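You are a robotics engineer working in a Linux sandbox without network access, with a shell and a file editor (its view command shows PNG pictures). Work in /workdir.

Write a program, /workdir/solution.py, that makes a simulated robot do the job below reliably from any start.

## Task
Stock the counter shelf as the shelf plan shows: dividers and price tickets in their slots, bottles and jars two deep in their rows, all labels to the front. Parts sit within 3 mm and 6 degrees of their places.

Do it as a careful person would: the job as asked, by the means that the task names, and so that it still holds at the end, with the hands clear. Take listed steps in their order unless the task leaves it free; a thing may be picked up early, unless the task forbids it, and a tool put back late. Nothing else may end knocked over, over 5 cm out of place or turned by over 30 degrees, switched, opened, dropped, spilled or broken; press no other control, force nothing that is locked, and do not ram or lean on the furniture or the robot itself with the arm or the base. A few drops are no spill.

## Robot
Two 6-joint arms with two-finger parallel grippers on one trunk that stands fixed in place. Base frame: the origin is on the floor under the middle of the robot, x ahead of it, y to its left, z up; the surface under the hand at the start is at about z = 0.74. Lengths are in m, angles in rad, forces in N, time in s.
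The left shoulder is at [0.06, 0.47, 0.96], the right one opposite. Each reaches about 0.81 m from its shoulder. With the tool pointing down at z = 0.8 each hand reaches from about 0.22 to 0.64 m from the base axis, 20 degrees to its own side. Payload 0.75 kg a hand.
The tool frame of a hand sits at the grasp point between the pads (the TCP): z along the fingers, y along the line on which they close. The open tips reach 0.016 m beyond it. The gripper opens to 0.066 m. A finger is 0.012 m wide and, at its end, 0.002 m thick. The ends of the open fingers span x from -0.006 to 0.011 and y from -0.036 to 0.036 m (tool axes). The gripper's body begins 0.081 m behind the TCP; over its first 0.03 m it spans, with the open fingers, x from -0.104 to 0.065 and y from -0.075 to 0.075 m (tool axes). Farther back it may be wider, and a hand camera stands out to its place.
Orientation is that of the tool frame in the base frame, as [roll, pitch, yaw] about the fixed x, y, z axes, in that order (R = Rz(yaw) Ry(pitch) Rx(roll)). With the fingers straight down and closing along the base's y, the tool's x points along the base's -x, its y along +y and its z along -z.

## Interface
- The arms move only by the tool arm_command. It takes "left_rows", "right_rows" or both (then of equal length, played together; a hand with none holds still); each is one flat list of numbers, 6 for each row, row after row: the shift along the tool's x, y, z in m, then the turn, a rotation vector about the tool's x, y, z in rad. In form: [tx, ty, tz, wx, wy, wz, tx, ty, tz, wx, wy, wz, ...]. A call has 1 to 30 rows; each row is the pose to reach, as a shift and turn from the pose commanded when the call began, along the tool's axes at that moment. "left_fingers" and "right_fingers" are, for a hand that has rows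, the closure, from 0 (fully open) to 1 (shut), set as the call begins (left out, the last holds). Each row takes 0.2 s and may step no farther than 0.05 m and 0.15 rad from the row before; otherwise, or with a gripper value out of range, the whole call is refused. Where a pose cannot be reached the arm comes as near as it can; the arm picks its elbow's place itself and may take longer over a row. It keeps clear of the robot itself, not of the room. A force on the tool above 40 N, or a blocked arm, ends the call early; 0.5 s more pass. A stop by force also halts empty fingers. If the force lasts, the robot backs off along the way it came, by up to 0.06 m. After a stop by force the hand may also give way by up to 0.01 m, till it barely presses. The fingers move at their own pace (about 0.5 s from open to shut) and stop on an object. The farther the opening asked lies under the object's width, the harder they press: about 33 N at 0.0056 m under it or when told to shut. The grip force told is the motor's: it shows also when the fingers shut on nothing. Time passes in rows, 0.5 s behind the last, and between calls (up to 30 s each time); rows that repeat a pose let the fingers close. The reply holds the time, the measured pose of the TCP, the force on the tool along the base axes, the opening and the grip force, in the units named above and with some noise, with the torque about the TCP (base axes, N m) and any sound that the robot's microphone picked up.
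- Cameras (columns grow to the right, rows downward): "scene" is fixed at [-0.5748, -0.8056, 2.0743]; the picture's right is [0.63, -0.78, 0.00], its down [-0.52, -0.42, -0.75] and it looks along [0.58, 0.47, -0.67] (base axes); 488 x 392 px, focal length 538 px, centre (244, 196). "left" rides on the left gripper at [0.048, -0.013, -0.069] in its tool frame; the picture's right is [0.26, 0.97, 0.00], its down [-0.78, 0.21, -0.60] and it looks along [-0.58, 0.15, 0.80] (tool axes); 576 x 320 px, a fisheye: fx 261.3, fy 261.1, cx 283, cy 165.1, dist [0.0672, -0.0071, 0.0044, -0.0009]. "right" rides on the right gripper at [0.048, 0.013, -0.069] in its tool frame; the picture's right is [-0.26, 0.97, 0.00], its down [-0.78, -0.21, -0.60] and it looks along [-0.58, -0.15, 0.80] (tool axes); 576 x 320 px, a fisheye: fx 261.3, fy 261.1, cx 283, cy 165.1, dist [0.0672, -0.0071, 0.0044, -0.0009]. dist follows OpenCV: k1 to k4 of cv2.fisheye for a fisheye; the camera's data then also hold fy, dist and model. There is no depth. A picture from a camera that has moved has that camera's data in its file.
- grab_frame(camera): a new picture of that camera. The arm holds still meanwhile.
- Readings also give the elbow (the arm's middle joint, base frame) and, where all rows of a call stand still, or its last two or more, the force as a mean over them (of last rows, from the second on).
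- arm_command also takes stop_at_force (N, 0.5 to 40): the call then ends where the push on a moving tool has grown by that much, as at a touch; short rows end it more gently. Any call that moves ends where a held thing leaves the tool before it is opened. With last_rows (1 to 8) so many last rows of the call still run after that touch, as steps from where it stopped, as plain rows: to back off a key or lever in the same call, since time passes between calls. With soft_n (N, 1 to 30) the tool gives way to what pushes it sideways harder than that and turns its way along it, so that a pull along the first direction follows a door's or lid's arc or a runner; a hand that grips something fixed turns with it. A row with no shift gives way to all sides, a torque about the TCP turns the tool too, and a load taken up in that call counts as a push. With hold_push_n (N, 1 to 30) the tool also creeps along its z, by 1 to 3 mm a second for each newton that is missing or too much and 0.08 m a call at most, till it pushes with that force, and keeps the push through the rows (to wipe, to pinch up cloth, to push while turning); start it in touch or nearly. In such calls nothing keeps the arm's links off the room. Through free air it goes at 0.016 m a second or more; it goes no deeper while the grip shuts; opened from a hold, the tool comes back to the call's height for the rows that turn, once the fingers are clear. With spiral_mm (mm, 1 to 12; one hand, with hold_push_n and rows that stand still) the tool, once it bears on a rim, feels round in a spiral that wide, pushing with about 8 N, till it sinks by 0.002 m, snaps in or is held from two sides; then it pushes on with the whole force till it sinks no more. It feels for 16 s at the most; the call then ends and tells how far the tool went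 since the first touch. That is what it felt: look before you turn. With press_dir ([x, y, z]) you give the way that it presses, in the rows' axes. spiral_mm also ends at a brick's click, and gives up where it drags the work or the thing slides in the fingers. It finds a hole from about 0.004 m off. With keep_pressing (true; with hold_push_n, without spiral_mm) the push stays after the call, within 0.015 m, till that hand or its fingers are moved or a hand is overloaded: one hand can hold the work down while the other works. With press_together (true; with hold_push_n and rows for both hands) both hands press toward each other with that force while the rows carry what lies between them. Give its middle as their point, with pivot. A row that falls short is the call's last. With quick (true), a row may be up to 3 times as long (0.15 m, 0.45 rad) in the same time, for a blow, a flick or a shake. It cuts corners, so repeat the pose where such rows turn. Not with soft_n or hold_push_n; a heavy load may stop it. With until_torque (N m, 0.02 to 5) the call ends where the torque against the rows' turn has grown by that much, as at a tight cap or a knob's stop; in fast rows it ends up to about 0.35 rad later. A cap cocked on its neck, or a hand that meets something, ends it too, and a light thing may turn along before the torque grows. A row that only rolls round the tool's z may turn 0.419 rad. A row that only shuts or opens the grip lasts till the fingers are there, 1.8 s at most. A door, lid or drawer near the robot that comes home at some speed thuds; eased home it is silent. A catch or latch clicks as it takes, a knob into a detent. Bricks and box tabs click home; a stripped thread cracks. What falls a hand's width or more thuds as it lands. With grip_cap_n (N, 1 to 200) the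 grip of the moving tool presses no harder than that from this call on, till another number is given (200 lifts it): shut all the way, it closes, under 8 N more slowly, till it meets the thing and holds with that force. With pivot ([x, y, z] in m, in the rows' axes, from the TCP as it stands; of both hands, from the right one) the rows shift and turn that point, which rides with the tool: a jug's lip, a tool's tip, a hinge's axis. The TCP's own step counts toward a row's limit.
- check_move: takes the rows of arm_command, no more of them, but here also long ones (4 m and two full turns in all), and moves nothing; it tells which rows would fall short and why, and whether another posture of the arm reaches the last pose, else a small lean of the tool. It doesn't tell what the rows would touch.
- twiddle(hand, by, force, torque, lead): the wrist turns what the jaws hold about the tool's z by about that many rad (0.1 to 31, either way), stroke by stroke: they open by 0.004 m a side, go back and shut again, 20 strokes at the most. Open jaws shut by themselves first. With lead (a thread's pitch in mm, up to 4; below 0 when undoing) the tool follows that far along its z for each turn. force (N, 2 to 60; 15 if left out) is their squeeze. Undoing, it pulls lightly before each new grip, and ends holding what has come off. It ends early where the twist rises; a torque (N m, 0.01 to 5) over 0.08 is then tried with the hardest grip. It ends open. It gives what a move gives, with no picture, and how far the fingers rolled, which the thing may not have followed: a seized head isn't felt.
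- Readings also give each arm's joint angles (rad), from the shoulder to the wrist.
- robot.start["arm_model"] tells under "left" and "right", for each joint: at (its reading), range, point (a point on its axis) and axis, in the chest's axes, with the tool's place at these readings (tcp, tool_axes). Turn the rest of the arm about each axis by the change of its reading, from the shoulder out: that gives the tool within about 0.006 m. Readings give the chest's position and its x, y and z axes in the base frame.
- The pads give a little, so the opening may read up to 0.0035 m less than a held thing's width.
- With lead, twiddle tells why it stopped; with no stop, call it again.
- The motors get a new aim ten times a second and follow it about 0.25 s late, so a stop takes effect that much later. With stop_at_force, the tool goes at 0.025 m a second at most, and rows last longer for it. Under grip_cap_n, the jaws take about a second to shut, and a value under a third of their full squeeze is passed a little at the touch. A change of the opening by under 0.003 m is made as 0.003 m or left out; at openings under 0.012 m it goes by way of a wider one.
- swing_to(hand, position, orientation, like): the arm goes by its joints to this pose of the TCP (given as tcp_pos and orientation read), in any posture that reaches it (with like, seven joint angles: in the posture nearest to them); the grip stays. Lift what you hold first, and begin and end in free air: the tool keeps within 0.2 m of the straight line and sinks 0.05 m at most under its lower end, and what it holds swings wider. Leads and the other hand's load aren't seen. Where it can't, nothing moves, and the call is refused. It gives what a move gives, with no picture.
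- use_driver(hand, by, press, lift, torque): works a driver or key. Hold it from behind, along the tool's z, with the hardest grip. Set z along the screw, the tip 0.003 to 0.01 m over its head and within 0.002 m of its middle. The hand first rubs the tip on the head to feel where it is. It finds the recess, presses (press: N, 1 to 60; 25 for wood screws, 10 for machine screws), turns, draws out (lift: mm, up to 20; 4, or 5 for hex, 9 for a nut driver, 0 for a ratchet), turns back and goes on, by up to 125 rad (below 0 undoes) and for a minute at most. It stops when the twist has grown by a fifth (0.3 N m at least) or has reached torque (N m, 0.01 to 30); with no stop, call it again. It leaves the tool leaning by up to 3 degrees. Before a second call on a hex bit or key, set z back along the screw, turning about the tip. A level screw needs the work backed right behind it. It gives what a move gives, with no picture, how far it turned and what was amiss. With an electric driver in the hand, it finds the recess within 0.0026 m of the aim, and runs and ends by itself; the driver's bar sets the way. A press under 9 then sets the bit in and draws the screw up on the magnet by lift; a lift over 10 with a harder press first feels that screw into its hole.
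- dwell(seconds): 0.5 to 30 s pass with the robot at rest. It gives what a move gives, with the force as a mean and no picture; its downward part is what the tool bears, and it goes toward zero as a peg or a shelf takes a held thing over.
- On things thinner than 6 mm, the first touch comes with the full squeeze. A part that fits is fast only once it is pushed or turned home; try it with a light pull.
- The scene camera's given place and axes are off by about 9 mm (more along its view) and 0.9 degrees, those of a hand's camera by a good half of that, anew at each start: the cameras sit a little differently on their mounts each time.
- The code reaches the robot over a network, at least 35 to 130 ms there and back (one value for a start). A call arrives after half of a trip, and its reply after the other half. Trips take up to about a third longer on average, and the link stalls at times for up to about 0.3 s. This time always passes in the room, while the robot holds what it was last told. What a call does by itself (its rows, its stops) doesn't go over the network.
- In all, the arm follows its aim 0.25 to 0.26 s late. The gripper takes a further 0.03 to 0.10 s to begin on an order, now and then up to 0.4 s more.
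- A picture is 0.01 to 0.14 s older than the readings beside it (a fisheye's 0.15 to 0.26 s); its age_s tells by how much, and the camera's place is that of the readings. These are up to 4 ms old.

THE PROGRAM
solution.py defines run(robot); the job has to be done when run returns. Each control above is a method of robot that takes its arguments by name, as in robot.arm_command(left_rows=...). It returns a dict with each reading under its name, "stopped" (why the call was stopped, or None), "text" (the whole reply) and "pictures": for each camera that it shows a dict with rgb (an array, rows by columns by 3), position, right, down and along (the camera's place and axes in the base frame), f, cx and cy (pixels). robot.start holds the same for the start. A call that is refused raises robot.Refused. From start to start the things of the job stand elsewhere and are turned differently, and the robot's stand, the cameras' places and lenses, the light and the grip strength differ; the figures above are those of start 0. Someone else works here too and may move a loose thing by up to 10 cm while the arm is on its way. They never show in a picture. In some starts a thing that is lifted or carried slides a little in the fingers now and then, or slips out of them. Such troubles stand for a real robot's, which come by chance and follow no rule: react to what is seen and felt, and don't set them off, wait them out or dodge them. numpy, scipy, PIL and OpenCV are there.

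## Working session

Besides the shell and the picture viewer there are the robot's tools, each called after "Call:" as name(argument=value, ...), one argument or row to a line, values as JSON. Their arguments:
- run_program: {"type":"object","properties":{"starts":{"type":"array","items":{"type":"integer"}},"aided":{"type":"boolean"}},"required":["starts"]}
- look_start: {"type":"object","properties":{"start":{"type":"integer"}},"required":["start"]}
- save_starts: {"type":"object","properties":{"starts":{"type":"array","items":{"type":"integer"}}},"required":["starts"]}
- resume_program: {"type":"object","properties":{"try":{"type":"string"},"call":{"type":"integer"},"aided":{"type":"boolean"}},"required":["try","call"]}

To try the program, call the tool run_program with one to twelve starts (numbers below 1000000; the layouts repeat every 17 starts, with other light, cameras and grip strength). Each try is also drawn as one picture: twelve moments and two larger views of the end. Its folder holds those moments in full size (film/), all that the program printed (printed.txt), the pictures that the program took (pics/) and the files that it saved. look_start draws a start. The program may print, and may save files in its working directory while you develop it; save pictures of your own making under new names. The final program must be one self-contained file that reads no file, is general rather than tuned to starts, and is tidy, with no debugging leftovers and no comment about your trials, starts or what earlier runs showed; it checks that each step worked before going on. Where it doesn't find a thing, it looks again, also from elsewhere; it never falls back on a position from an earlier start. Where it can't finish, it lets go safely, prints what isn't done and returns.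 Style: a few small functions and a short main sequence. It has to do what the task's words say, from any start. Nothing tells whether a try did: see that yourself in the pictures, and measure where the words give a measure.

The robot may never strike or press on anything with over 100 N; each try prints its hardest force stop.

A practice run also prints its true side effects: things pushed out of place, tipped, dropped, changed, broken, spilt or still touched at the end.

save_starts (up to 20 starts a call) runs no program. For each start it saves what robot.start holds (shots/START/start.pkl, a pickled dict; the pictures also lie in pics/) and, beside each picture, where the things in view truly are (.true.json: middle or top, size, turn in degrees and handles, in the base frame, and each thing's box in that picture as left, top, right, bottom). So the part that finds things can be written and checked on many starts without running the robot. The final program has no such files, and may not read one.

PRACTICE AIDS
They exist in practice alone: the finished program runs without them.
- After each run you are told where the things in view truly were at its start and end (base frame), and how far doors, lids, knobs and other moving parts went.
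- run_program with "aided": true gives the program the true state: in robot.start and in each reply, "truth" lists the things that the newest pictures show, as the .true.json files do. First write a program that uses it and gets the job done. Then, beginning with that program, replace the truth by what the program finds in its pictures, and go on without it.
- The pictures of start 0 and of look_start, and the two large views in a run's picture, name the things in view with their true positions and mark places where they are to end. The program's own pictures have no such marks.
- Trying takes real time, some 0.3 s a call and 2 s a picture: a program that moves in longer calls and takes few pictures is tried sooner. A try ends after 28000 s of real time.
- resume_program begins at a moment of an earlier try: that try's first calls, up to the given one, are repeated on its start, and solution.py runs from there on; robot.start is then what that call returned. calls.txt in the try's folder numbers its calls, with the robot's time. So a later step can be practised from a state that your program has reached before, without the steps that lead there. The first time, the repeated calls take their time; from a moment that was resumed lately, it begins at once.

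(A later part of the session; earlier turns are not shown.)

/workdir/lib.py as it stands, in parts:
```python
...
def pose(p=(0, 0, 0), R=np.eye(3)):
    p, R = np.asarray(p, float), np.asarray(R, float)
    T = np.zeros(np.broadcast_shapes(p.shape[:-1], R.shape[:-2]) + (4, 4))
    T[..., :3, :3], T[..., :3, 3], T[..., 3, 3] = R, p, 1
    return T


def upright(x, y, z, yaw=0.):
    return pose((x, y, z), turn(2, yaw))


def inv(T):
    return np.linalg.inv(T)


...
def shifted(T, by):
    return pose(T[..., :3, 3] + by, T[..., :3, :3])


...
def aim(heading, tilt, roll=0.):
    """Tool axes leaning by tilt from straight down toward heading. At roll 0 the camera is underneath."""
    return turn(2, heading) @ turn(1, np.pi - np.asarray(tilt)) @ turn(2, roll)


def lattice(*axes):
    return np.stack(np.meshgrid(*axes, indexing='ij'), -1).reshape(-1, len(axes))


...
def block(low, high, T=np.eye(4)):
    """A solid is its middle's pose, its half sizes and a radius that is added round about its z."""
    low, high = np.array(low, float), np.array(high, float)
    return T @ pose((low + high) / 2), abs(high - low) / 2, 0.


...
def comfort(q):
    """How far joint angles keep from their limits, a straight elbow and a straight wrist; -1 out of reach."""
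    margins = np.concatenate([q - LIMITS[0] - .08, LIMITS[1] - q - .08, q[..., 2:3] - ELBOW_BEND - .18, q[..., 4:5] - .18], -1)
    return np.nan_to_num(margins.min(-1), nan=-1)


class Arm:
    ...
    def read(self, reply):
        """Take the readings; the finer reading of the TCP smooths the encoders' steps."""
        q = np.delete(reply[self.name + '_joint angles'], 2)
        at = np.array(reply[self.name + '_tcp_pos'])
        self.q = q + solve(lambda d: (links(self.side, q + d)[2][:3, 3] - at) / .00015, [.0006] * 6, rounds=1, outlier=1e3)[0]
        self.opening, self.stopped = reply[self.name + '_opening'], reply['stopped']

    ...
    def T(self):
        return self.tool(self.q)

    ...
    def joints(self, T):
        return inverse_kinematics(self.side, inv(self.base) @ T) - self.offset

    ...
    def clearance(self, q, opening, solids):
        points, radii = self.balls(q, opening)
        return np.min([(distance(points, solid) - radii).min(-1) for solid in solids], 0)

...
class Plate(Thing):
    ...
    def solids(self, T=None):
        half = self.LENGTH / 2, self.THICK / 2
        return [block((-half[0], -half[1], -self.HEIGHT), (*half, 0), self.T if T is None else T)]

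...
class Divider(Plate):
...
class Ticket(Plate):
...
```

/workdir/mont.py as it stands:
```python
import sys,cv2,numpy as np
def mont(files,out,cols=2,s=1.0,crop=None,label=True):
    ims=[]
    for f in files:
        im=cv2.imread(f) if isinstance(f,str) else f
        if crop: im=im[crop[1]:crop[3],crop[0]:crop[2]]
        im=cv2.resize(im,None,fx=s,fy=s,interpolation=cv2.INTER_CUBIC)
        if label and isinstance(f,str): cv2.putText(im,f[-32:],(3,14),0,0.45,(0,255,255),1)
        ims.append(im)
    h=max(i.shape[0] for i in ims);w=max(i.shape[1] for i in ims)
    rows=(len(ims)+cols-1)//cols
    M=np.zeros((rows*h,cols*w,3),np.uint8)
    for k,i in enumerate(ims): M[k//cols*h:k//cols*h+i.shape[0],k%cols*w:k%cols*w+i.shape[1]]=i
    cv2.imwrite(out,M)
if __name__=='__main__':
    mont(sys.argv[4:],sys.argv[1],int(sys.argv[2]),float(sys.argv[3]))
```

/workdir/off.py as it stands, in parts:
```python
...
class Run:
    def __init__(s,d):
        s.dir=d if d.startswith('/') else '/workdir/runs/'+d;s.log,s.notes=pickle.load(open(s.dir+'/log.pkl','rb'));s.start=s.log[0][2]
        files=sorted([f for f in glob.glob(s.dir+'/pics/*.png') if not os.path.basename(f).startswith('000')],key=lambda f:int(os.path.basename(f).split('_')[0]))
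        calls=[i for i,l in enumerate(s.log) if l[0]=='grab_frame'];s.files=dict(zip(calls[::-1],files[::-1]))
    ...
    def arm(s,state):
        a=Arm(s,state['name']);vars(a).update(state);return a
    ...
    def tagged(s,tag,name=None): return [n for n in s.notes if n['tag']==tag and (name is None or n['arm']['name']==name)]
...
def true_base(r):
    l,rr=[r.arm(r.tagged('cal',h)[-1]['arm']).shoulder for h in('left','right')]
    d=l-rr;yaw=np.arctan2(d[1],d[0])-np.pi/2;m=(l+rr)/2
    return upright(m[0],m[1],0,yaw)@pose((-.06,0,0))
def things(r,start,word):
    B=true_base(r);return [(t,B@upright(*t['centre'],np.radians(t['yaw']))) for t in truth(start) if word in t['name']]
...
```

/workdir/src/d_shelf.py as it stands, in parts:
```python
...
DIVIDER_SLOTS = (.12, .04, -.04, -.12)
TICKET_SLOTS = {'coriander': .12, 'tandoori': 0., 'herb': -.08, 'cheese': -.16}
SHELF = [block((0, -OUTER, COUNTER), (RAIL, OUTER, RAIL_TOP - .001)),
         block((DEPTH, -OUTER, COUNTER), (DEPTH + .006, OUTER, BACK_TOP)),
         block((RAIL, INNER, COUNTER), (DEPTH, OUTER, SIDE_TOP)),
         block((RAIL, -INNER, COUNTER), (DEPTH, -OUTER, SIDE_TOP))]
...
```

Call:
run_program(
  starts=[17,18,21,22,24,26,27,30,31,33],
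)

```text
start 17: the program ran to its end; ended at 167 s after 79 calls; force stops 0; side effects: none; picture: runs/008_start17/film.png
truly, at the start (base frame, m): shelf divider middle [0.411, 0.341, 0.778], turned 13.0 degrees; shelf divider middle [0.42, 0.304, 0.778], turned 13.0 degrees; shelf divider middle [0.429, 0.267, 0.778], turned 13.0 degrees; shelf divider middle [0.437, 0.23, 0.778], turned 13.0 degrees; herb price ticket middle [0.378, 0.078, 0.772], turned -98.0 degrees; cheese price ticket middle [0.366, -0.004, 0.772], turned -98.0 degrees; coriander price ticket middle [0.354, -0.086, 0.772], turned -98.0 degrees; tandoori price ticket middle [0.343, -0.169, 0.772], turned -98.0 degrees; coriander sauce bottle middle [0.618, 0.32, 0.842], turned -69.0 degrees; coriander sauce bottle middle [0.6, 0.247, 0.842], turned -114.0 degrees; coriander sauce bottle middle [0.692, 0.302, 0.842], turned -154.0 degrees; coriander sauce bottle middle [0.673, 0.228, 0.842], turned -84.0 degrees; herb dip jar middle [0.382, -0.296, 0.788], turned -136.0 degrees; tandoori dip jar middle [0.36, -0.377, 0.788], turned -91.0 degrees; cheese dip jar middle [0.464, -0.319, 0.788], turned -66.0 degrees; herb dip jar middle [0.441, -0.4, 0.788], turned -101.0 degrees
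truly, at the end (base frame, m): shelf divider middle [0.411, 0.341, 0.778], turned 13.0 degrees; shelf divider middle [0.42, 0.304, 0.778], turned 13.0 degrees; shelf divider middle [0.429, 0.267, 0.778], turned 13.0 degrees; shelf divider middle [0.437, 0.23, 0.778], turned 13.0 degrees; herb price ticket middle [0.378, 0.078, 0.772], turned -98.0 degrees; cheese price ticket middle [0.366, -0.004, 0.772], turned -98.0 degrees; coriander price ticket middle [0.354, -0.086, 0.772], turned -98.0 degrees; tandoori price ticket middle [0.343, -0.169, 0.772], turned -98.0 degrees; coriander sauce bottle middle [0.618, 0.32, 0.842], turned -69.0 degrees; coriander sauce bottle middle [0.6, 0.247, 0.842], turned -114.0 degrees; coriander sauce bottle middle [0.692, 0.302, 0.842], turned -154.0 degrees; coriander sauce bottle middle [0.673, 0.228, 0.842], turned -84.0 degrees; herb dip jar middle [0.382, -0.296, 0.788], turned -136.0 degrees; tandoori dip jar middle [0.36, -0.377, 0.788], turned -91.0 degrees; cheese dip jar middle [0.464, -0.319, 0.788], turned -66.0 degrees; herb dip jar middle [0.441, -0.4, 0.788], turned -101.0 degrees
r 9 1.3 l 9 0.7 bottles3 the left arm finds no place to look from
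bottles4 the left arm finds no place to look from

start 18: the program ran to its end; ended at 168 s after 79 calls; force stops 0; side effects: none; picture: runs/008_start18/film.png
truly, at the start (base frame, m): shelf divider middle [0.355, 0.382, 0.778], turned 5.0 degrees; shelf divider middle [0.358, 0.344, 0.778], turned 5.0 degrees; shelf divider middle [0.361, 0.307, 0.778], turned 5.0 degrees; shelf divider middle [0.364, 0.269, 0.778], turned 5.0 degrees; herb price ticket middle [0.297, 0.141, 0.772], turned -92.0 degrees; cheese price ticket middle [0.295, 0.058, 0.772], turned -92.0 degrees; coriander price ticket middle [0.293, -0.025, 0.772], turned -92.0 degrees; tandoori price ticket middle [0.291, -0.108, 0.772], turned -92.0 degrees; coriander sauce bottle middle [0.584, 0.395, 0.842], turned -51.0 degrees; coriander sauce bottle middle [0.589, 0.319, 0.842], turned -96.0 degrees; coriander sauce bottle middle [0.659, 0.4, 0.842], turned -136.0 degrees; coriander sauce bottle middle [0.665, 0.325, 0.842], turned -66.0 degrees; herb dip jar middle [0.36, -0.272, 0.788], turned -126.0 degrees; tandoori dip jar middle [0.352, -0.355, 0.788], turned -81.0 degrees; cheese dip jar middle [0.445, -0.281, 0.788], turned -56.0 degrees; herb dip jar middle [0.436, -0.364, 0.788], turned -91.0 degrees
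truly, at the end (base frame, m): shelf divider middle [0.355, 0.382, 0.778], turned 5.0 degrees; shelf divider middle [0.358, 0.344, 0.778], turned 5.0 degrees; shelf divider middle [0.361, 0.307, 0.778], turned 5.0 degrees; shelf divider middle [0.364, 0.269, 0.778], turned 5.0 degrees; herb price ticket middle [0.297, 0.141, 0.772], turned -92.0 degrees; cheese price ticket middle [0.295, 0.058, 0.772], turned -92.0 degrees; coriander price ticket middle [0.293, -0.025, 0.772], turned -92.0 degrees; tandoori price ticket middle [0.291, -0.108, 0.772], turned -92.0 degrees; coriander sauce bottle middle [0.584, 0.395, 0.842], turned -51.0 degrees; coriander sauce bottle middle [0.589, 0.319, 0.842], turned -96.0 degrees; coriander sauce bottle middle [0.659, 0.4, 0.842], turned -136.0 degrees; coriander sauce bottle middle [0.665, 0.325, 0.842], turned -66.0 degrees; herb dip jar middle [0.36, -0.272, 0.788], turned -126.0 degrees; tandoori dip jar middle [0.352, -0.355, 0.788], turned -81.0 degrees; cheese dip jar middle [0.445, -0.281, 0.788], turned -56.0 degrees; herb dip jar middle [0.436, -0.364, 0.788], turned -91.0 degrees
r 9 0.6 l 9 1.1 bottles3 the left arm finds no place to look from
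bottles4 the left arm finds no place to look from

start 21: the program ran to its end; ended at 179 s after 80 calls; force stops 0; side effects: none; picture: runs/008_start21/film.png
truly, at the start (base frame, m): shelf divider middle [0.391, 0.252, 0.778], turned 2.0 degrees; shelf divider middle [0.393, 0.214, 0.778], turned 2.0 degrees; shelf divider middle [0.394, 0.176, 0.778], turned 2.0 degrees; shelf divider middle [0.396, 0.138, 0.778], turned 2.0 degrees; herb price ticket middle [0.35, -0.027, 0.772], turned -89.0 degrees; cheese price ticket middle [0.351, -0.11, 0.772], turned -89.0 degrees; coriander price ticket middle [0.352, -0.193, 0.772], turned -89.0 degrees; tandoori price ticket middle [0.353, -0.276, 0.772], turned -89.0 degrees; coriander sauce bottle middle [0.565, 0.231, 0.842], turned -66.0 degrees; coriander sauce bottle middle [0.55, 0.156, 0.842], turned -111.0 degrees; coriander sauce bottle middle [0.639, 0.216, 0.842], turned -151.0 degrees; coriander sauce bottle middle [0.624, 0.142, 0.842], turned -81.0 degrees; herb dip jar middle [0.505, -0.405, 0.788], turned -143.0 degrees; tandoori dip jar middle [0.472, -0.482, 0.788], turned -98.0 degrees; cheese dip jar middle [0.583, -0.438, 0.788], turned -73.0 degrees; herb dip jar middle [0.55, -0.515, 0.788], turned -108.0 degrees
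truly, at the end (base frame, m): shelf divider middle [0.391, 0.252, 0.778], turned 2.0 degrees; shelf divider middle [0.393, 0.214, 0.778], turned 2.0 degrees; shelf divider middle [0.394, 0.176, 0.778], turned 2.0 degrees; shelf divider middle [0.396, 0.138, 0.778], turned 2.0 degrees; herb price ticket middle [0.35, -0.027, 0.772], turned -89.0 degrees; cheese price ticket middle [0.351, -0.11, 0.772], turned -89.0 degrees; coriander price ticket middle [0.352, -0.193, 0.772], turned -89.0 degrees; tandoori price ticket middle [0.353, -0.276, 0.772], turned -89.0 degrees; coriander sauce bottle middle [0.565, 0.231, 0.842], turned -66.0 degrees; coriander sauce bottle middle [0.55, 0.156, 0.842], turned -111.0 degrees; coriander sauce bottle middle [0.639, 0.216, 0.842], turned -151.0 degrees; coriander sauce bottle middle [0.624, 0.142, 0.842], turned -81.0 degrees; herb dip jar middle [0.505, -0.405, 0.788], turned -143.0 degrees; tandoori dip jar middle [0.472, -0.482, 0.788], turned -98.0 degrees; cheese dip jar middle [0.583, -0.438, 0.788], turned -73.0 degrees; herb dip jar middle [0.55, -0.515, 0.788], turned -108.0 degrees
r 9 0.7 l 9 1.0 bottles3 the left arm finds no place to look from
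bottles4 the left arm finds no place to look from

start 22: the program ran to its end; ended at 180 s after 80 calls; force stops 0; side effects: none; picture: runs/008_start22/film.png
truly, at the start (base frame, m): shelf divider middle [0.359, 0.473, 0.778], turned 14.0 degrees; shelf divider middle [0.368, 0.436, 0.778], turned 14.0 degrees; shelf divider middle [0.377, 0.399, 0.778], turned 14.0 degrees; shelf divider middle [0.386, 0.362, 0.778], turned 14.0 degrees; herb price ticket middle [0.331, 0.188, 0.772], turned -96.0 degrees; cheese price ticket middle [0.322, 0.105, 0.772], turned -96.0 degrees; coriander price ticket middle [0.314, 0.023, 0.772], turned -96.0 degrees; tandoori price ticket middle [0.306, -0.06, 0.772], turned -96.0 degrees; coriander sauce bottle middle [0.576, 0.44, 0.842], turned -78.0 degrees; coriander sauce bottle middle [0.546, 0.37, 0.842], turned -123.0 degrees; coriander sauce bottle middle [0.646, 0.411, 0.842], turned -163.0 degrees; coriander sauce bottle middle [0.616, 0.341, 0.842], turned -93.0 degrees; herb dip jar middle [0.382, -0.301, 0.788], turned -99.0 degrees; tandoori dip jar middle [0.412, -0.379, 0.788], turned -54.0 degrees; cheese dip jar middle [0.462, -0.27, 0.788], turned -29.0 degrees; herb dip jar middle [0.492, -0.349, 0.788], turned -64.0 degrees
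truly, at the end (base frame, m): shelf divider middle [0.359, 0.473, 0.778], turned 14.0 degrees; shelf divider middle [0.368, 0.436, 0.778], turned 14.0 degrees; shelf divider middle [0.377, 0.399, 0.778], turned 14.0 degrees; shelf divider middle [0.386, 0.362, 0.778], turned 14.0 degrees; herb price ticket middle [0.331, 0.188, 0.772], turned -96.0 degrees; cheese price ticket middle [0.322, 0.105, 0.772], turned -96.0 degrees; coriander price ticket middle [0.314, 0.023, 0.772], turned -96.0 degrees; tandoori price ticket middle [0.306, -0.06, 0.772], turned -96.0 degrees; coriander sauce bottle middle [0.576, 0.44, 0.842], turned -78.0 degrees; coriander sauce bottle middle [0.546, 0.37, 0.842], turned -123.0 degrees; coriander sauce bottle middle [0.646, 0.411, 0.842], turned -163.0 degrees; coriander sauce bottle middle [0.616, 0.341, 0.842], turned -93.0 degrees; herb dip jar middle [0.382, -0.301, 0.788], turned -99.0 degrees; tandoori dip jar middle [0.412, -0.379, 0.788], turned -54.0 degrees; cheese dip jar middle [0.462, -0.27, 0.788], turned -29.0 degrees; herb dip jar middle [0.492, -0.349, 0.788], turned -64.0 degrees
r 9 0.9 l 9 1.2 bottles3 the left arm finds no place to look from
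bottles4 the left arm finds no place to look from

start 24: the program ran to its end; ended at 181 s after 79 calls; force stops 0; side effects: none; picture: runs/008_start24/film.png
truly, at the start (base frame, m): shelf divider middle [0.401, 0.286, 0.778], turned 15.0 degrees; shelf divider middle [0.411, 0.249, 0.778], turned 15.0 degrees; shelf divider middle [0.421, 0.212, 0.778], turned 15.0 degrees; shelf divider middle [0.431, 0.175, 0.778], turned 15.0 degrees; herb price ticket middle [0.408, 0.058, 0.772], turned -84.0 degrees; cheese price ticket middle [0.416, -0.025, 0.772], turned -84.0 degrees; coriander price ticket middle [0.425, -0.107, 0.772], turned -84.0 degrees; tandoori price ticket middle [0.433, -0.19, 0.772], turned -84.0 degrees; coriander sauce bottle middle [0.664, 0.286, 0.842], turned -41.0 degrees; coriander sauce bottle middle [0.683, 0.213, 0.842], turned -86.0 degrees; coriander sauce bottle middle [0.738, 0.305, 0.842], turned -126.0 degrees; coriander sauce bottle middle [0.757, 0.231, 0.842], turned -56.0 degrees; herb dip jar middle [0.47, -0.337, 0.788], turned -154.0 degrees; tandoori dip jar middle [0.423, -0.406, 0.788], turned -109.0 degrees; cheese dip jar middle [0.541, -0.384, 0.788], turned -84.0 degrees; herb dip jar middle [0.494, -0.454, 0.788], turned -119.0 degrees
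truly, at the end (base frame, m): shelf divider middle [0.401, 0.286, 0.778], turned 15.0 degrees; shelf divider middle [0.411, 0.249, 0.778], turned 15.0 degrees; shelf divider middle [0.421, 0.212, 0.778], turned 15.0 degrees; shelf divider middle [0.431, 0.175, 0.778], turned 15.0 degrees; herb price ticket middle [0.408, 0.058, 0.772], turned -84.0 degrees; cheese price ticket middle [0.416, -0.025, 0.772], turned -84.0 degrees; coriander price ticket middle [0.425, -0.107, 0.772], turned -84.0 degrees; tandoori price ticket middle [0.433, -0.19, 0.772], turned -84.0 degrees; coriander sauce bottle middle [0.664, 0.286, 0.842], turned -41.0 degrees; coriander sauce bottle middle [0.683, 0.213, 0.842], turned -86.0 degrees; coriander sauce bottle middle [0.738, 0.305, 0.842], turned -126.0 degrees; coriander sauce bottle middle [0.757, 0.231, 0.842], turned -56.0 degrees; herb dip jar middle [0.47, -0.337, 0.788], turned -154.0 degrees; tandoori dip jar middle [0.423, -0.406, 0.788], turned -109.0 degrees; cheese dip jar middle [0.541, -0.384, 0.788], turned -84.0 degrees; herb dip jar middle [0.494, -0.454, 0.788], turned -119.0 degrees
r 9 0.5 l 9 0.6 bottles3 the left arm finds no place to look from
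bottles4 the left arm finds no place to look from

start 26: the program ran to its end; ended at 185 s after 80 calls; force stops 0; side effects: none; picture: runs/008_start26/film.png
truly, at the start (base frame, m): shelf divider middle [0.404, 0.447, 0.778], turned -34.0 degrees; shelf divider middle [0.383, 0.415, 0.778], turned -34.0 degrees; shelf divider middle [0.362, 0.384, 0.778], turned -34.0 degrees; shelf divider middle [0.34, 0.352, 0.778], turned -34.0 degrees; herb price ticket middle [0.313, 0.167, 0.772], turned -81.0 degrees; cheese price ticket middle [0.327, 0.085, 0.772], turned -81.0 degrees; coriander price ticket middle [0.34, 0.003, 0.772], turned -81.0 degrees; tandoori price ticket middle [0.354, -0.079, 0.772], turned -81.0 degrees; coriander sauce bottle middle [0.605, 0.353, 0.842], turned -20.0 degrees; coriander sauce bottle middle [0.649, 0.291, 0.842], turned -65.0 degrees; coriander sauce bottle middle [0.667, 0.397, 0.842], turned -105.0 degrees; coriander sauce bottle middle [0.711, 0.335, 0.842], turned -35.0 degrees; herb dip jar middle [0.385, -0.204, 0.788], turned -143.0 degrees; tandoori dip jar middle [0.352, -0.281, 0.788], turned -98.0 degrees; cheese dip jar middle [0.463, -0.237, 0.788], turned -73.0 degrees; herb dip jar middle [0.431, -0.314, 0.788], turned -108.0 degrees
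truly, at the end (base frame, m): shelf divider middle [0.404, 0.447, 0.778], turned -34.0 degrees; shelf divider middle [0.383, 0.415, 0.778], turned -34.0 degrees; shelf divider middle [0.362, 0.384, 0.778], turned -34.0 degrees; shelf divider middle [0.34, 0.352, 0.778], turned -34.0 degrees; herb price ticket middle [0.313, 0.167, 0.772], turned -81.0 degrees; cheese price ticket middle [0.327, 0.085, 0.772], turned -81.0 degrees; coriander price ticket middle [0.34, 0.003, 0.772], turned -81.0 degrees; tandoori price ticket middle [0.354, -0.079, 0.772], turned -81.0 degrees; coriander sauce bottle middle [0.605, 0.353, 0.842], turned -20.0 degrees; coriander sauce bottle middle [0.649, 0.291, 0.842], turned -65.0 degrees; coriander sauce bottle middle [0.667, 0.397, 0.842], turned -105.0 degrees; coriander sauce bottle middle [0.711, 0.335, 0.842], turned -35.0 degrees; herb dip jar middle [0.385, -0.204, 0.788], turned -143.0 degrees; tandoori dip jar middle [0.352, -0.281, 0.788], turned -98.0 degrees; cheese dip jar middle [0.463, -0.237, 0.788], turned -73.0 degrees; herb dip jar middle [0.431, -0.314, 0.788], turned -108.0 degrees
r 9 0.9 l 9 0.9 bottles3 the left arm finds no place to look from
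bottles4 the left arm finds no place to look from

start 27: the program ran to its end; ended at 178 s after 79 calls; force stops 0; side effects: none; picture: runs/008_start27/film.png
truly, at the start (base frame, m): shelf divider middle [0.477, 0.423, 0.778], turned -16.0 degrees; shelf divider middle [0.466, 0.387, 0.778], turned -16.0 degrees; shelf divider middle [0.455, 0.35, 0.778], turned -16.0 degrees; shelf divider middle [0.445, 0.314, 0.778], turned -16.0 degrees; herb price ticket middle [0.444, 0.184, 0.772], turned -87.0 degrees; cheese price ticket middle [0.449, 0.102, 0.772], turned -87.0 degrees; coriander price ticket middle [0.454, 0.019, 0.772], turned -87.0 degrees; tandoori price ticket middle [0.459, -0.064, 0.772], turned -87.0 degrees; coriander sauce bottle middle [0.748, 0.378, 0.842], turned -58.0 degrees; coriander sauce bottle middle [0.744, 0.302, 0.842], turned -103.0 degrees; coriander sauce bottle middle [0.824, 0.374, 0.842], turned -143.0 degrees; coriander sauce bottle middle [0.82, 0.298, 0.842], turned -73.0 degrees; herb dip jar middle [0.486, -0.253, 0.788], turned -127.0 degrees; tandoori dip jar middle [0.476, -0.337, 0.788], turned -82.0 degrees; cheese dip jar middle [0.57, -0.264, 0.788], turned -57.0 degrees; herb dip jar middle [0.56, -0.347, 0.788], turned -92.0 degrees
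truly, at the end (base frame, m): shelf divider middle [0.477, 0.423, 0.778], turned -16.0 degrees; shelf divider middle [0.466, 0.387, 0.778], turned -16.0 degrees; shelf divider middle [0.455, 0.35, 0.778], turned -16.0 degrees; shelf divider middle [0.445, 0.314, 0.778], turned -16.0 degrees; herb price ticket middle [0.444, 0.184, 0.772], turned -87.0 degrees; cheese price ticket middle [0.449, 0.102, 0.772], turned -87.0 degrees; coriander price ticket middle [0.454, 0.019, 0.772], turned -87.0 degrees; tandoori price ticket middle [0.459, -0.064, 0.772], turned -87.0 degrees; coriander sauce bottle middle [0.748, 0.378, 0.842], turned -58.0 degrees; coriander sauce bottle middle [0.744, 0.302, 0.842], turned -103.0 degrees; coriander sauce bottle middle [0.824, 0.374, 0.842], turned -143.0 degrees; coriander sauce bottle middle [0.82, 0.298, 0.842], turned -73.0 degrees; herb dip jar middle [0.486, -0.253, 0.788], turned -127.0 degrees; tandoori dip jar middle [0.476, -0.337, 0.788], turned -82.0 degrees; cheese dip jar middle [0.57, -0.264, 0.788], turned -57.0 degrees; herb dip jar middle [0.56, -0.347, 0.788], turned -92.0 degrees
r 9 0.9 l 9 1.0 bottles3 the left arm finds no place to look from
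bottles4 the left arm finds no place to look from

start 30: the program ran to its end; ended at 168 s after 79 calls; force stops 0; side effects: none; picture: runs/008_start30/film.png
truly, at the start (base frame, m): shelf divider middle [0.366, 0.268, 0.778], turned 9.0 degrees; shelf divider middle [0.372, 0.231, 0.778], turned 9.0 degrees; shelf divider middle [0.378, 0.193, 0.778], turned 9.0 degrees; shelf divider middle [0.384, 0.156, 0.778], turned 9.0 degrees; herb price ticket middle [0.309, 0.054, 0.772], turned -92.0 degrees; cheese price ticket middle [0.307, -0.029, 0.772], turned -92.0 degrees; coriander price ticket middle [0.305, -0.112, 0.772], turned -92.0 degrees; tandoori price ticket middle [0.302, -0.195, 0.772], turned -92.0 degrees; coriander sauce bottle middle [0.611, 0.285, 0.842], turned -71.0 degrees; coriander sauce bottle middle [0.59, 0.212, 0.842], turned -116.0 degrees; coriander sauce bottle middle [0.684, 0.264, 0.842], turned -156.0 degrees; coriander sauce bottle middle [0.662, 0.191, 0.842], turned -86.0 degrees; herb dip jar middle [0.466, -0.373, 0.788], turned -141.0 degrees; tandoori dip jar middle [0.436, -0.451, 0.788], turned -96.0 degrees; cheese dip jar middle [0.546, -0.403, 0.788], turned -71.0 degrees; herb dip jar middle [0.516, -0.482, 0.788], turned -106.0 degrees
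truly, at the end (base frame, m): shelf divider middle [0.366, 0.268, 0.778], turned 9.0 degrees; shelf divider middle [0.372, 0.231, 0.778], turned 9.0 degrees; shelf divider middle [0.378, 0.193, 0.778], turned 9.0 degrees; shelf divider middle [0.384, 0.156, 0.778], turned 9.0 degrees; herb price ticket middle [0.309, 0.054, 0.772], turned -92.0 degrees; cheese price ticket middle [0.307, -0.029, 0.772], turned -92.0 degrees; coriander price ticket middle [0.305, -0.112, 0.772], turned -92.0 degrees; tandoori price ticket middle [0.302, -0.195, 0.772], turned -92.0 degrees; coriander sauce bottle middle [0.611, 0.285, 0.842], turned -71.0 degrees; coriander sauce bottle middle [0.59, 0.212, 0.842], turned -116.0 degrees; coriander sauce bottle middle [0.684, 0.264, 0.842], turned -156.0 degrees; coriander sauce bottle middle [0.662, 0.191, 0.842], turned -86.0 degrees; herb dip jar middle [0.466, -0.373, 0.788], turned -141.0 degrees; tandoori dip jar middle [0.436, -0.451, 0.788], turned -96.0 degrees; cheese dip jar middle [0.546, -0.403, 0.788], turned -71.0 degrees; herb dip jar middle [0.516, -0.482, 0.788], turned -106.0 degrees
r 9 0.7 l 9 1.3 bottles3 the left arm finds no place to look from
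bottles4 the left arm finds no place to look from

start 31: the program ran to its end; ended at 168 s after 79 calls; force stops 0; side effects: none; picture: runs/008_start31/film.png
truly, at the start (base frame, m): shelf divider middle [0.429, 0.357, 0.778], turned -23.0 degrees; shelf divider middle [0.414, 0.322, 0.778], turned -23.0 degrees; shelf divider middle [0.399, 0.287, 0.778], turned -23.0 degrees; shelf divider middle [0.384, 0.252, 0.778], turned -23.0 degrees; herb price ticket middle [0.356, 0.114, 0.772], turned -83.0 degrees; cheese price ticket middle [0.366, 0.031, 0.772], turned -83.0 degrees; coriander price ticket middle [0.376, -0.051, 0.772], turned -83.0 degrees; tandoori price ticket middle [0.386, -0.134, 0.772], turned -83.0 degrees; coriander sauce bottle middle [0.642, 0.346, 0.842], turned -68.0 degrees; coriander sauce bottle middle [0.625, 0.272, 0.842], turned -113.0 degrees; coriander sauce bottle middle [0.716, 0.329, 0.842], turned -153.0 degrees; coriander sauce bottle middle [0.699, 0.255, 0.842], turned -83.0 degrees; herb dip jar middle [0.356, -0.365, 0.788], turned -110.0 degrees; tandoori dip jar middle [0.371, -0.448, 0.788], turned -65.0 degrees; cheese dip jar middle [0.44, -0.35, 0.788], turned -40.0 degrees; herb dip jar middle [0.455, -0.432, 0.788], turned -75.0 degrees
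truly, at the end (base frame, m): shelf divider middle [0.429, 0.357, 0.778], turned -23.0 degrees; shelf divider middle [0.414, 0.322, 0.778], turned -23.0 degrees; shelf divider middle [0.399, 0.287, 0.778], turned -23.0 degrees; shelf divider middle [0.384, 0.252, 0.778], turned -23.0 degrees; herb price ticket middle [0.356, 0.114, 0.772], turned -83.0 degrees; cheese price ticket middle [0.366, 0.031, 0.772], turned -83.0 degrees; coriander price ticket middle [0.376, -0.051, 0.772], turned -83.0 degrees; tandoori price ticket middle [0.386, -0.134, 0.772], turned -83.0 degrees; coriander sauce bottle middle [0.642, 0.346, 0.842], turned -68.0 degrees; coriander sauce bottle middle [0.625, 0.272, 0.842], turned -113.0 degrees; coriander sauce bottle middle [0.716, 0.329, 0.842], turned -153.0 degrees; coriander sauce bottle middle [0.699, 0.255, 0.842], turned -83.0 degrees; herb dip jar middle [0.356, -0.365, 0.788], turned -110.0 degrees; tandoori dip jar middle [0.371, -0.448, 0.788], turned -65.0 degrees; cheese dip jar middle [0.44, -0.35, 0.788], turned -40.0 degrees; herb dip jar middle [0.455, -0.432, 0.788], turned -75.0 degrees
r 9 0.7 l 9 1.6 bottles3 the left arm finds no place to look from
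bottles4 the left arm finds no place to look from

start 33: the program ran to its end; ended at 171 s after 79 calls; force stops 0; side effects: none; picture: runs/008_start33/film.png
truly, at the start (base frame, m): shelf divider middle [0.346, 0.283, 0.778], turned -3.0 degrees; shelf divider middle [0.344, 0.245, 0.778], turned -3.0 degrees; shelf divider middle [0.343, 0.207, 0.778], turned -3.0 degrees; shelf divider middle [0.341, 0.169, 0.778], turned -3.0 degrees; herb price ticket middle [0.327, 0.082, 0.772], turned -87.0 degrees; cheese price ticket middle [0.332, -0.001, 0.772], turned -87.0 degrees; coriander price ticket middle [0.337, -0.084, 0.772], turned -87.0 degrees; tandoori price ticket middle [0.342, -0.167, 0.772], turned -87.0 degrees; coriander sauce bottle middle [0.5, 0.302, 0.842], turned -50.0 degrees; coriander sauce bottle middle [0.507, 0.227, 0.842], turned -95.0 degrees; coriander sauce bottle middle [0.576, 0.309, 0.842], turned -135.0 degrees; coriander sauce bottle middle [0.582, 0.233, 0.842], turned -65.0 degrees; herb dip jar middle [0.325, -0.418, 0.788], turned -105.0 degrees; tandoori dip jar middle [0.346, -0.499, 0.788], turned -60.0 degrees; cheese dip jar middle [0.407, -0.396, 0.788], turned -35.0 degrees; herb dip jar middle [0.428, -0.477, 0.788], turned -70.0 degrees
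truly, at the end (base frame, m): shelf divider middle [0.346, 0.283, 0.778], turned -3.0 degrees; shelf divider middle [0.344, 0.245, 0.778], turned -3.0 degrees; shelf divider middle [0.343, 0.207, 0.778], turned -3.0 degrees; shelf divider middle [0.341, 0.169, 0.778], turned -3.0 degrees; herb price ticket middle [0.327, 0.082, 0.772], turned -87.0 degrees; cheese price ticket middle [0.332, -0.001, 0.772], turned -87.0 degrees; coriander price ticket middle [0.337, -0.084, 0.772], turned -87.0 degrees; tandoori price ticket middle [0.342, -0.167, 0.772], turned -87.0 degrees; coriander sauce bottle middle [0.5, 0.302, 0.842], turned -50.0 degrees; coriander sauce bottle middle [0.507, 0.227, 0.842], turned -95.0 degrees; coriander sauce bottle middle [0.576, 0.309, 0.842], turned -135.0 degrees; coriander sauce bottle middle [0.582, 0.233, 0.842], turned -65.0 degrees; herb dip jar middle [0.325, -0.418, 0.788], turned -105.0 degrees; tandoori dip jar middle [0.346, -0.499, 0.788], turned -60.0 degrees; cheese dip jar middle [0.407, -0.396, 0.788], turned -35.0 degrees; herb dip jar middle [0.428, -0.477, 0.788], turned -70.0 degrees
r 9 1.2 l 9 0.9 bottles3 the left arm finds no place to look from
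bottles4 the left arm finds no place to look from
```

```bash
cd /workdir
cat >> off.py <<'E'
SURVEYS={int(d.split('start')[1]):d for d in sorted(glob.glob('/workdir/runs/00[78]_start*'))}
E
cat > tmp/feas.py <<'E'
import sys;sys.path.insert(0,'/workdir')
from off import *
rad=np.radians
BL=[block((-.5,-.9,.7),(.6,.9,.765))]+SHELF
def plate_grasps(cls,shifts,depth=.014):
    P=lattice((0,180),np.arange(0,81,5),(0,180),shifts);R=aim(*rad(P[:,:3]).T)
    return P,pose(np.c_[P[:,3]*np.cos(rad(P[:,0])),0*P[:,0],0*P[:,0]-depth]-R@(.004,0,.012),R)
def ok(a,T,op,solids,lift=.03):
    q=a.joints(T);c=np.minimum(comfort(q),comfort(a.joints(shifted(T,Z*lift))));out=c>0
    out[out]=a.clearance(q[out],op,solids)>.003;return out
def rng(P,m):
    s=''
    for roll,n in((0,'A'),(180,'B')):
        t=P[m&(P[:,2]==roll),1];s+=n+('%d-%d'%(t.min(),t.max()) if len(t) else '-')
    return s
for s,d in sorted(SURVEYS.items()):
    r=Run(d);A={h:r.arm(r.tagged('cal',h)[0]['arm']) for h in('left','right')};print(s%17,(inv(true_base(r))[:2,3]*1e3).round())
    D=[Divider(shifted(T,Z*.032)) for t,T in things(r,s,'divider')];TK={t['name'].split()[0]:Ticket(shifted(T,Z*.024)) for t,T in things(r,s,'ticket')}
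    P,G=plate_grasps(Divider,[0]);SL=[Divider(upright(.09,y,.826)) for y in DIVIDER_SLOTS];o='  D'
    for k in(0,3): m=ok(A['left'],D[k].T@G,.02,BL+[x for e in D if e is not D[k] for x in e.solids()]);o+=' pick '+rng(P,m&(P[:,0]==0))
    for e in SL: o+=' | '+' '.join(h[0]+rng(P,ok(A[h],e.T@G,.02,BL+[x for f in SL if f is not e for x in f.solids()])) for h in A)
    print(o.replace('A-B-','-'));P,G=plate_grasps(Ticket,[0],.012);ST={k:Ticket(upright(.01,y,.82,-np.pi/2)) for k,y in TICKET_SLOTS.items()};o='  T'
    for k in ST:
        o+=' | '+k[:3]
        for h in A:
            m1=ok(A[h],TK[k].T@G,.016,BL+[x for j in TK if j!=k for x in TK[j].solids()]);m2=ok(A[h],ST[k].T@G,.012,BL+[x for j in ST if j!=k for x in ST[j].solids()]+[x for e in SL for x in e.solids()])
            o+=' '+h[0]+rng(P,m1&m2)
    print(o.replace('A-B-','-'))
E
export OMP_NUM_THREADS=1 OPENBLAS_NUM_THREADS=1; python3 tmp/feas.py
```

```text
0 [437. -29.]
  D pick A0-55B0-50 pick A0-55B0-50 | lA5-70B5-60 r- | lA25-70B25-60 rA35-70B35-60 | l- rA10-70B10-60 | l- rA0-70B0-60
  T | cor lA-B40-40 r- | tan l- rA0-40B0-30 | her lA40-40B- rA15-40B10-30 | che l- rA0-45B0-40
1 [425.  27.]
  D pick A0-45B0-50 pick A0-55B0-50 | lA0-70B0-60 r- | lA5-70B5-60 r- | lA35-70B30-60 rA20-70B20-60 | l- rA0-70B0-60
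  T | cor lA-B40-40 r- | tan lA10-40B10-30 rA10-40B10-30 | her lA20-40B15-30 rA20-40B20-30 | che l- rA0-45B0-40
2 [ 428. -123.]
  D pick A0-55B0-50 pick A0-55B0-50 | lA30-70B25-60 rA25-70B25-60 | l- rA5-70B5-60 | l- rA0-70B0-60 | l- rA0-70B0-60
  T | cor l- r- | tan l- rA0-40B0-30 | her l- rA0-40B0-30 | che l- rA0-45B0-40
3 [432.  69.]
  D pick A0-20B- pick A0-50B0-50 | lA0-70B0-60 r- | lA0-70B0-60 r- | lA20-70B15-60 rA45-65B45-60 | l- rA15-70B10-60
  T | cor lA-B40-40 r- | tan lA10-40B10-30 rA25-40B25-30 | her lA10-40B5-30 rA40-40B- | che lA30-40B30-30 rA10-45B10-40
4 [ 478. -123.]
  D pick A0-55B0-50 pick A0-55B0-50 | l- rA50-65B45-60 | l- rA20-70B15-60 | l- rA0-70B0-60 | l- rA0-70B0-60
  T | cor l- r- | tan l- rA0-40B0-30 | her l- rA0-40B0-30 | che l- rA0-45B0-40
5 [433.  80.]
  D pick A0-40B0-50 pick A0-50B0-50 | lA0-70B0-60 r- | lA0-70B0-60 r- | lA15-70B15-60 r- | l- rA15-70B15-60
  T | cor lA-B40-40 r- | tan lA0-40B0-30 rA30-40B25-30 | her lA5-40B5-30 rA40-40B- | che lA30-40B25-30 rA15-45B10-40
7 [477. -76.]
  D pick A0-55B0-50 pick A0-55B0-50 | lA30-70B25-60 r- | l- rA30-70B30-60 | l- rA10-70B10-60 | l- rA0-70B0-60
  T | cor lA-B40-40 r- | tan l- rA0-40B0-30 | her l- rA15-40B15-30 | che l- rA0-45B0-40
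9 [432.  74.]
  D pick A0-55B0-50 pick A0-40B5-50 | lA0-70B0-60 r- | lA0-70B0-60 r- | lA20-70B15-60 r- | l- rA15-70B15-60
  T | cor lA-B40-40 r- | tan lA10-40B10-30 rA30-40B25-30 | her lA10-40B5-30 rA35-40B- | che lA30-40B30-30 rA10-45B10-40
10 [531.  19.]
  D pick A0-45B0-50 pick A0-45B20-50 | lA20-70B20-60 r- | lA45-70B40-60 r- | l- r- | l- rA30-70B30-60
  T | cor lA-B40-40 r- | tan lA35-40B30-30 r- | her l- r- | che l- r-
11 [532.  31.]
  D pick A0-30B45-45 pick A0-55B0-50 | lA20-70B15-60 r- | lA40-70B35-60 r- | l- r- | l- rA35-70B30-60
  T | cor lA-B40-40 r- | tan lA30-40B30-30 r- | her l- r- | che l- rA45-45B-
13 [431. -77.]
  D pick A0-55B0-50 pick A0-55B0-50 | lA15-70B15-60 r- | l- rA15-70B15-60 | l- rA0-70B0-60 | l- rA0-70B0-60
  T | cor lA-B40-40 r- | tan l- rA0-40B0-30 | her l- rA0-40B0-30 | che l- rA0-45B0-40
14 [432. -21.]
  D pick A0-20B15-50 pick A0-50B0-50 | lA0-70B0-60 r- | lA25-70B20-60 rA40-70B35-60 | l- rA10-70B10-60 | l- rA0-70B0-60
  T | cor lA-B40-40 r- | tan lA35-40B30-30 rA0-40B0-30 | her lA35-40B- rA25-40B20-30 | che l- rA0-45B0-40
16 [438. -75.]
  D pick A0-50B0-50 pick A0-55B0-50 | lA20-70B15-60 r- | l- rA20-70B20-60 | l- rA0-70B0-60 | l- rA0-70B0-60
  T | cor lA-B40-40 r- | tan lA40-40B- rA0-40B0-30 | her l- rA10-40B10-30 | che l- rA0-45B0-40
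```

```bash
cd /workdir && cat > tmp/feas2.py <<'E'
exec(open('/workdir/tmp/feas.py').read().split('for s,d in')[0].replace('lift=.03','lift=.018'))
def best(P,m):
    if not m.any(): return '-'
    o=''
    for sh in sorted(set(P[:,3]),reverse=True):
        if sh<=0 and (m&(P[:,3]==sh)).any():
            o+='%d:'%(sh*1e3)+rng(P,m&(P[:,3]==sh)).replace('B-','').replace('A-','')+' '
    return o
for s,d in sorted(SURVEYS.items()):
    if s%17 not in(2,4,10,11,7,0): continue
    r=Run(d);A={h:r.arm(r.tagged('cal',h)[0]['arm']) for h in('left','right')};print(s%17,(inv(true_base(r))[:2,3]*1e3).round())
    TK={t['name'].split()[0]:Ticket(shifted(T,Z*.024)) for t,T in things(r,s,'ticket')}
    P,G=plate_grasps(Divider,[0,-.02,-.04]);SL=[Divider(upright(.09,y,.826)) for y in DIVIDER_SLOTS]
    for e in SL[:3]:
        o={h:best(P,ok(A[h],e.T@G,.02,BL+[x for f in SL if f is not e for x in f.solids()])) for h in A}
        if not any('0:A0' in x[:4] or '0:A1' in x[:4] or '0:A2' in x[:4] for x in o.values()): print('  D',e.T[1,3],o)
    P,G=plate_grasps(Ticket,[0,-.01,-.02],.012);ST={k:Ticket(upright(.01,y,.82,-np.pi/2)) for k,y in TICKET_SLOTS.items()}
    DV=[x for e in SL for x in(block((-.056,-.002,-.064),(.056,.002,0),e.T),block((-.062,-.002,-.064),(.062,.002,-.008),e.T))]
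    for k in ('herb','cheese','coriander'):
        if s%17<10 and k!='coriander': continue
        print('  ',k,'pick',{h[0]:best(P,ok(A[h],TK[k].T@G,.016,BL+[x for j in TK if j!=k for x in TK[j].solids()])) for h in A},'place',{h[0]:best(P,ok(A[h],ST[k].T@G,.012,BL+DV)) for h in A})
E
export OMP_NUM_THREADS=1 OPENBLAS_NUM_THREADS=1; python3 tmp/feas2.py
```

```text
0 [437. -29.]
  D 0.12 {'left': '0:A5-70B5-60 -20:A0-75B0-60 -40:A0-75B0-60 ', 'right': '-'}
   coriander pick {'l': '0:A15-45B15-40 -10:A10-45B10-40 -20:A10-50B5-40 ', 'r': '0:A0-45B0-50 -10:A0-45B0-50 -20:A0-50B0-50 '} place {'l': '0:A0-65B0-55 -10:A0-55B0-55 -20:A0-55B0-55 ', 'r': '0:A35-60B30-40 -10:A30-50B30-35 -20:A25-45B25-35 '}
2 [ 428. -123.]
   coriander pick {'l': '-', 'r': '0:A0-45B0-50 -10:A0-45B0-50 -20:A0-50B0-50 '} place {'l': '0:A5-65B5-55 -10:A5-55B0-55 -20:A0-55B0-55 ', 'r': '0:A0-60B0-40 -10:A0-50B0-35 -20:A0-45B0-35 '}
4 [ 478. -123.]
  D 0.12 {'left': '-20:A45-70B40-60 -40:A35-75B35-60 ', 'right': '0:A50-65B45-60 -20:A40-75B35-60 -40:A30-75B30-60 '}
   coriander pick {'l': '-20:A45-50B40-40 ', 'r': '0:A0-45B0-50 -10:A0-45B0-50 -20:A0-50B0-50 '} place {'l': '0:A20-65B15-55 -10:A15-55B15-55 -20:A15-55B10-55 ', 'r': '0:A20-60B15-40 -10:A15-50B15-35 -20:A15-45B10-35 '}
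7 [477. -76.]
  D 0.12 {'left': '0:A30-70B25-60 -20:A20-75B20-60 -40:A15-75B15-60 ', 'right': '-'}
  D 0.04 {'left': '-', 'right': '0:A30-70B30-60 -20:A25-75B20-60 -40:A20-75B15-60 '}
   coriander pick {'l': '0:A30-45B30-40 -10:A30-45B25-40 -20:A25-50B25-40 ', 'r': '0:A0-45B0-50 -10:A0-45B0-45 -20:A0-45B0-45 '} place {'l': '0:A5-65B5-55 -10:A5-55B0-55 -20:A0-55B0-55 ', 'r': '0:A30-60B30-40 -10:A25-50B25-35 -20:A25-45B20-35 '}
10 [531.  19.]
  D 0.04 {'left': '0:A45-70B40-60 -20:A35-75B35-60 -40:A30-75B25-60 ', 'right': '-'}
  D -0.04 {'left': '-', 'right': '-40:A45-70B40-60 '}
   herb pick {'l': '0:A0-60B0-50 -10:A0-60B0-50 -20:A0-60B0-50 ', 'r': '-'} place {'l': '-', 'r': '0:A20-40B15-35 -10:A15-35B15-30 -20:A15-30B10-20 '}
   cheese pick {'l': '0:A0-45B0-50 -10:A0-45B0-50 -20:A0-50B0-50 ', 'r': '-10:A40-45B40-40 -20:A40-50B35-40 '} place {'l': '-', 'r': '0:A0-55B0-45 -10:A0-45B0-40 -20:A0-35B0-25 '}
   coriander pick {'l': '0:A5-45B5-40 -10:A5-45B0-40 -20:A0-50B0-40 ', 'r': '0:A15-45B15-50 -10:A15-45B10-50 -20:A10-50B10-50 '} place {'l': '0:A0-65B0-55 -10:A0-55B0-55 -20:A0-55B0-55 ', 'r': '-'}
11 [532.  31.]
  D 0.04 {'left': '0:A40-70B35-60 -20:A30-75B30-60 -40:A25-75B25-60 ', 'right': '-'}
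  D -0.04 {'left': '-', 'right': '-40:A50-65B50-60 '}
   herb pick {'l': '0:A0-60B0-50 -10:A0-60B0-50 -20:A0-60B0-50 ', 'r': '-'} place {'l': '-', 'r': '0:A25-40B20-35 -10:A20-35B20-30 -20:A15-30B15-20 '}
   cheese pick {'l': '0:A0-45B0-50 -10:A0-45B0-50 -20:A0-50B0-50 ', 'r': '0:A45-45 -10:A40-45B40-40 -20:A35-45B35-40 '} place {'l': '-', 'r': '0:A0-55B0-45 -10:A0-45B0-40 -20:A0-35B0-25 '}
   coriander pick {'l': '0:A5-45B5-40 -10:A5-45B0-40 -20:A0-50B0-40 ', 'r': '0:A15-45B15-50 -10:A10-45B10-50 -20:A10-50B10-50 '} place {'l': '0:A0-65B0-55 -10:A0-55B0-55 -20:A0-55B0-55 ', 'r': '-'}
```

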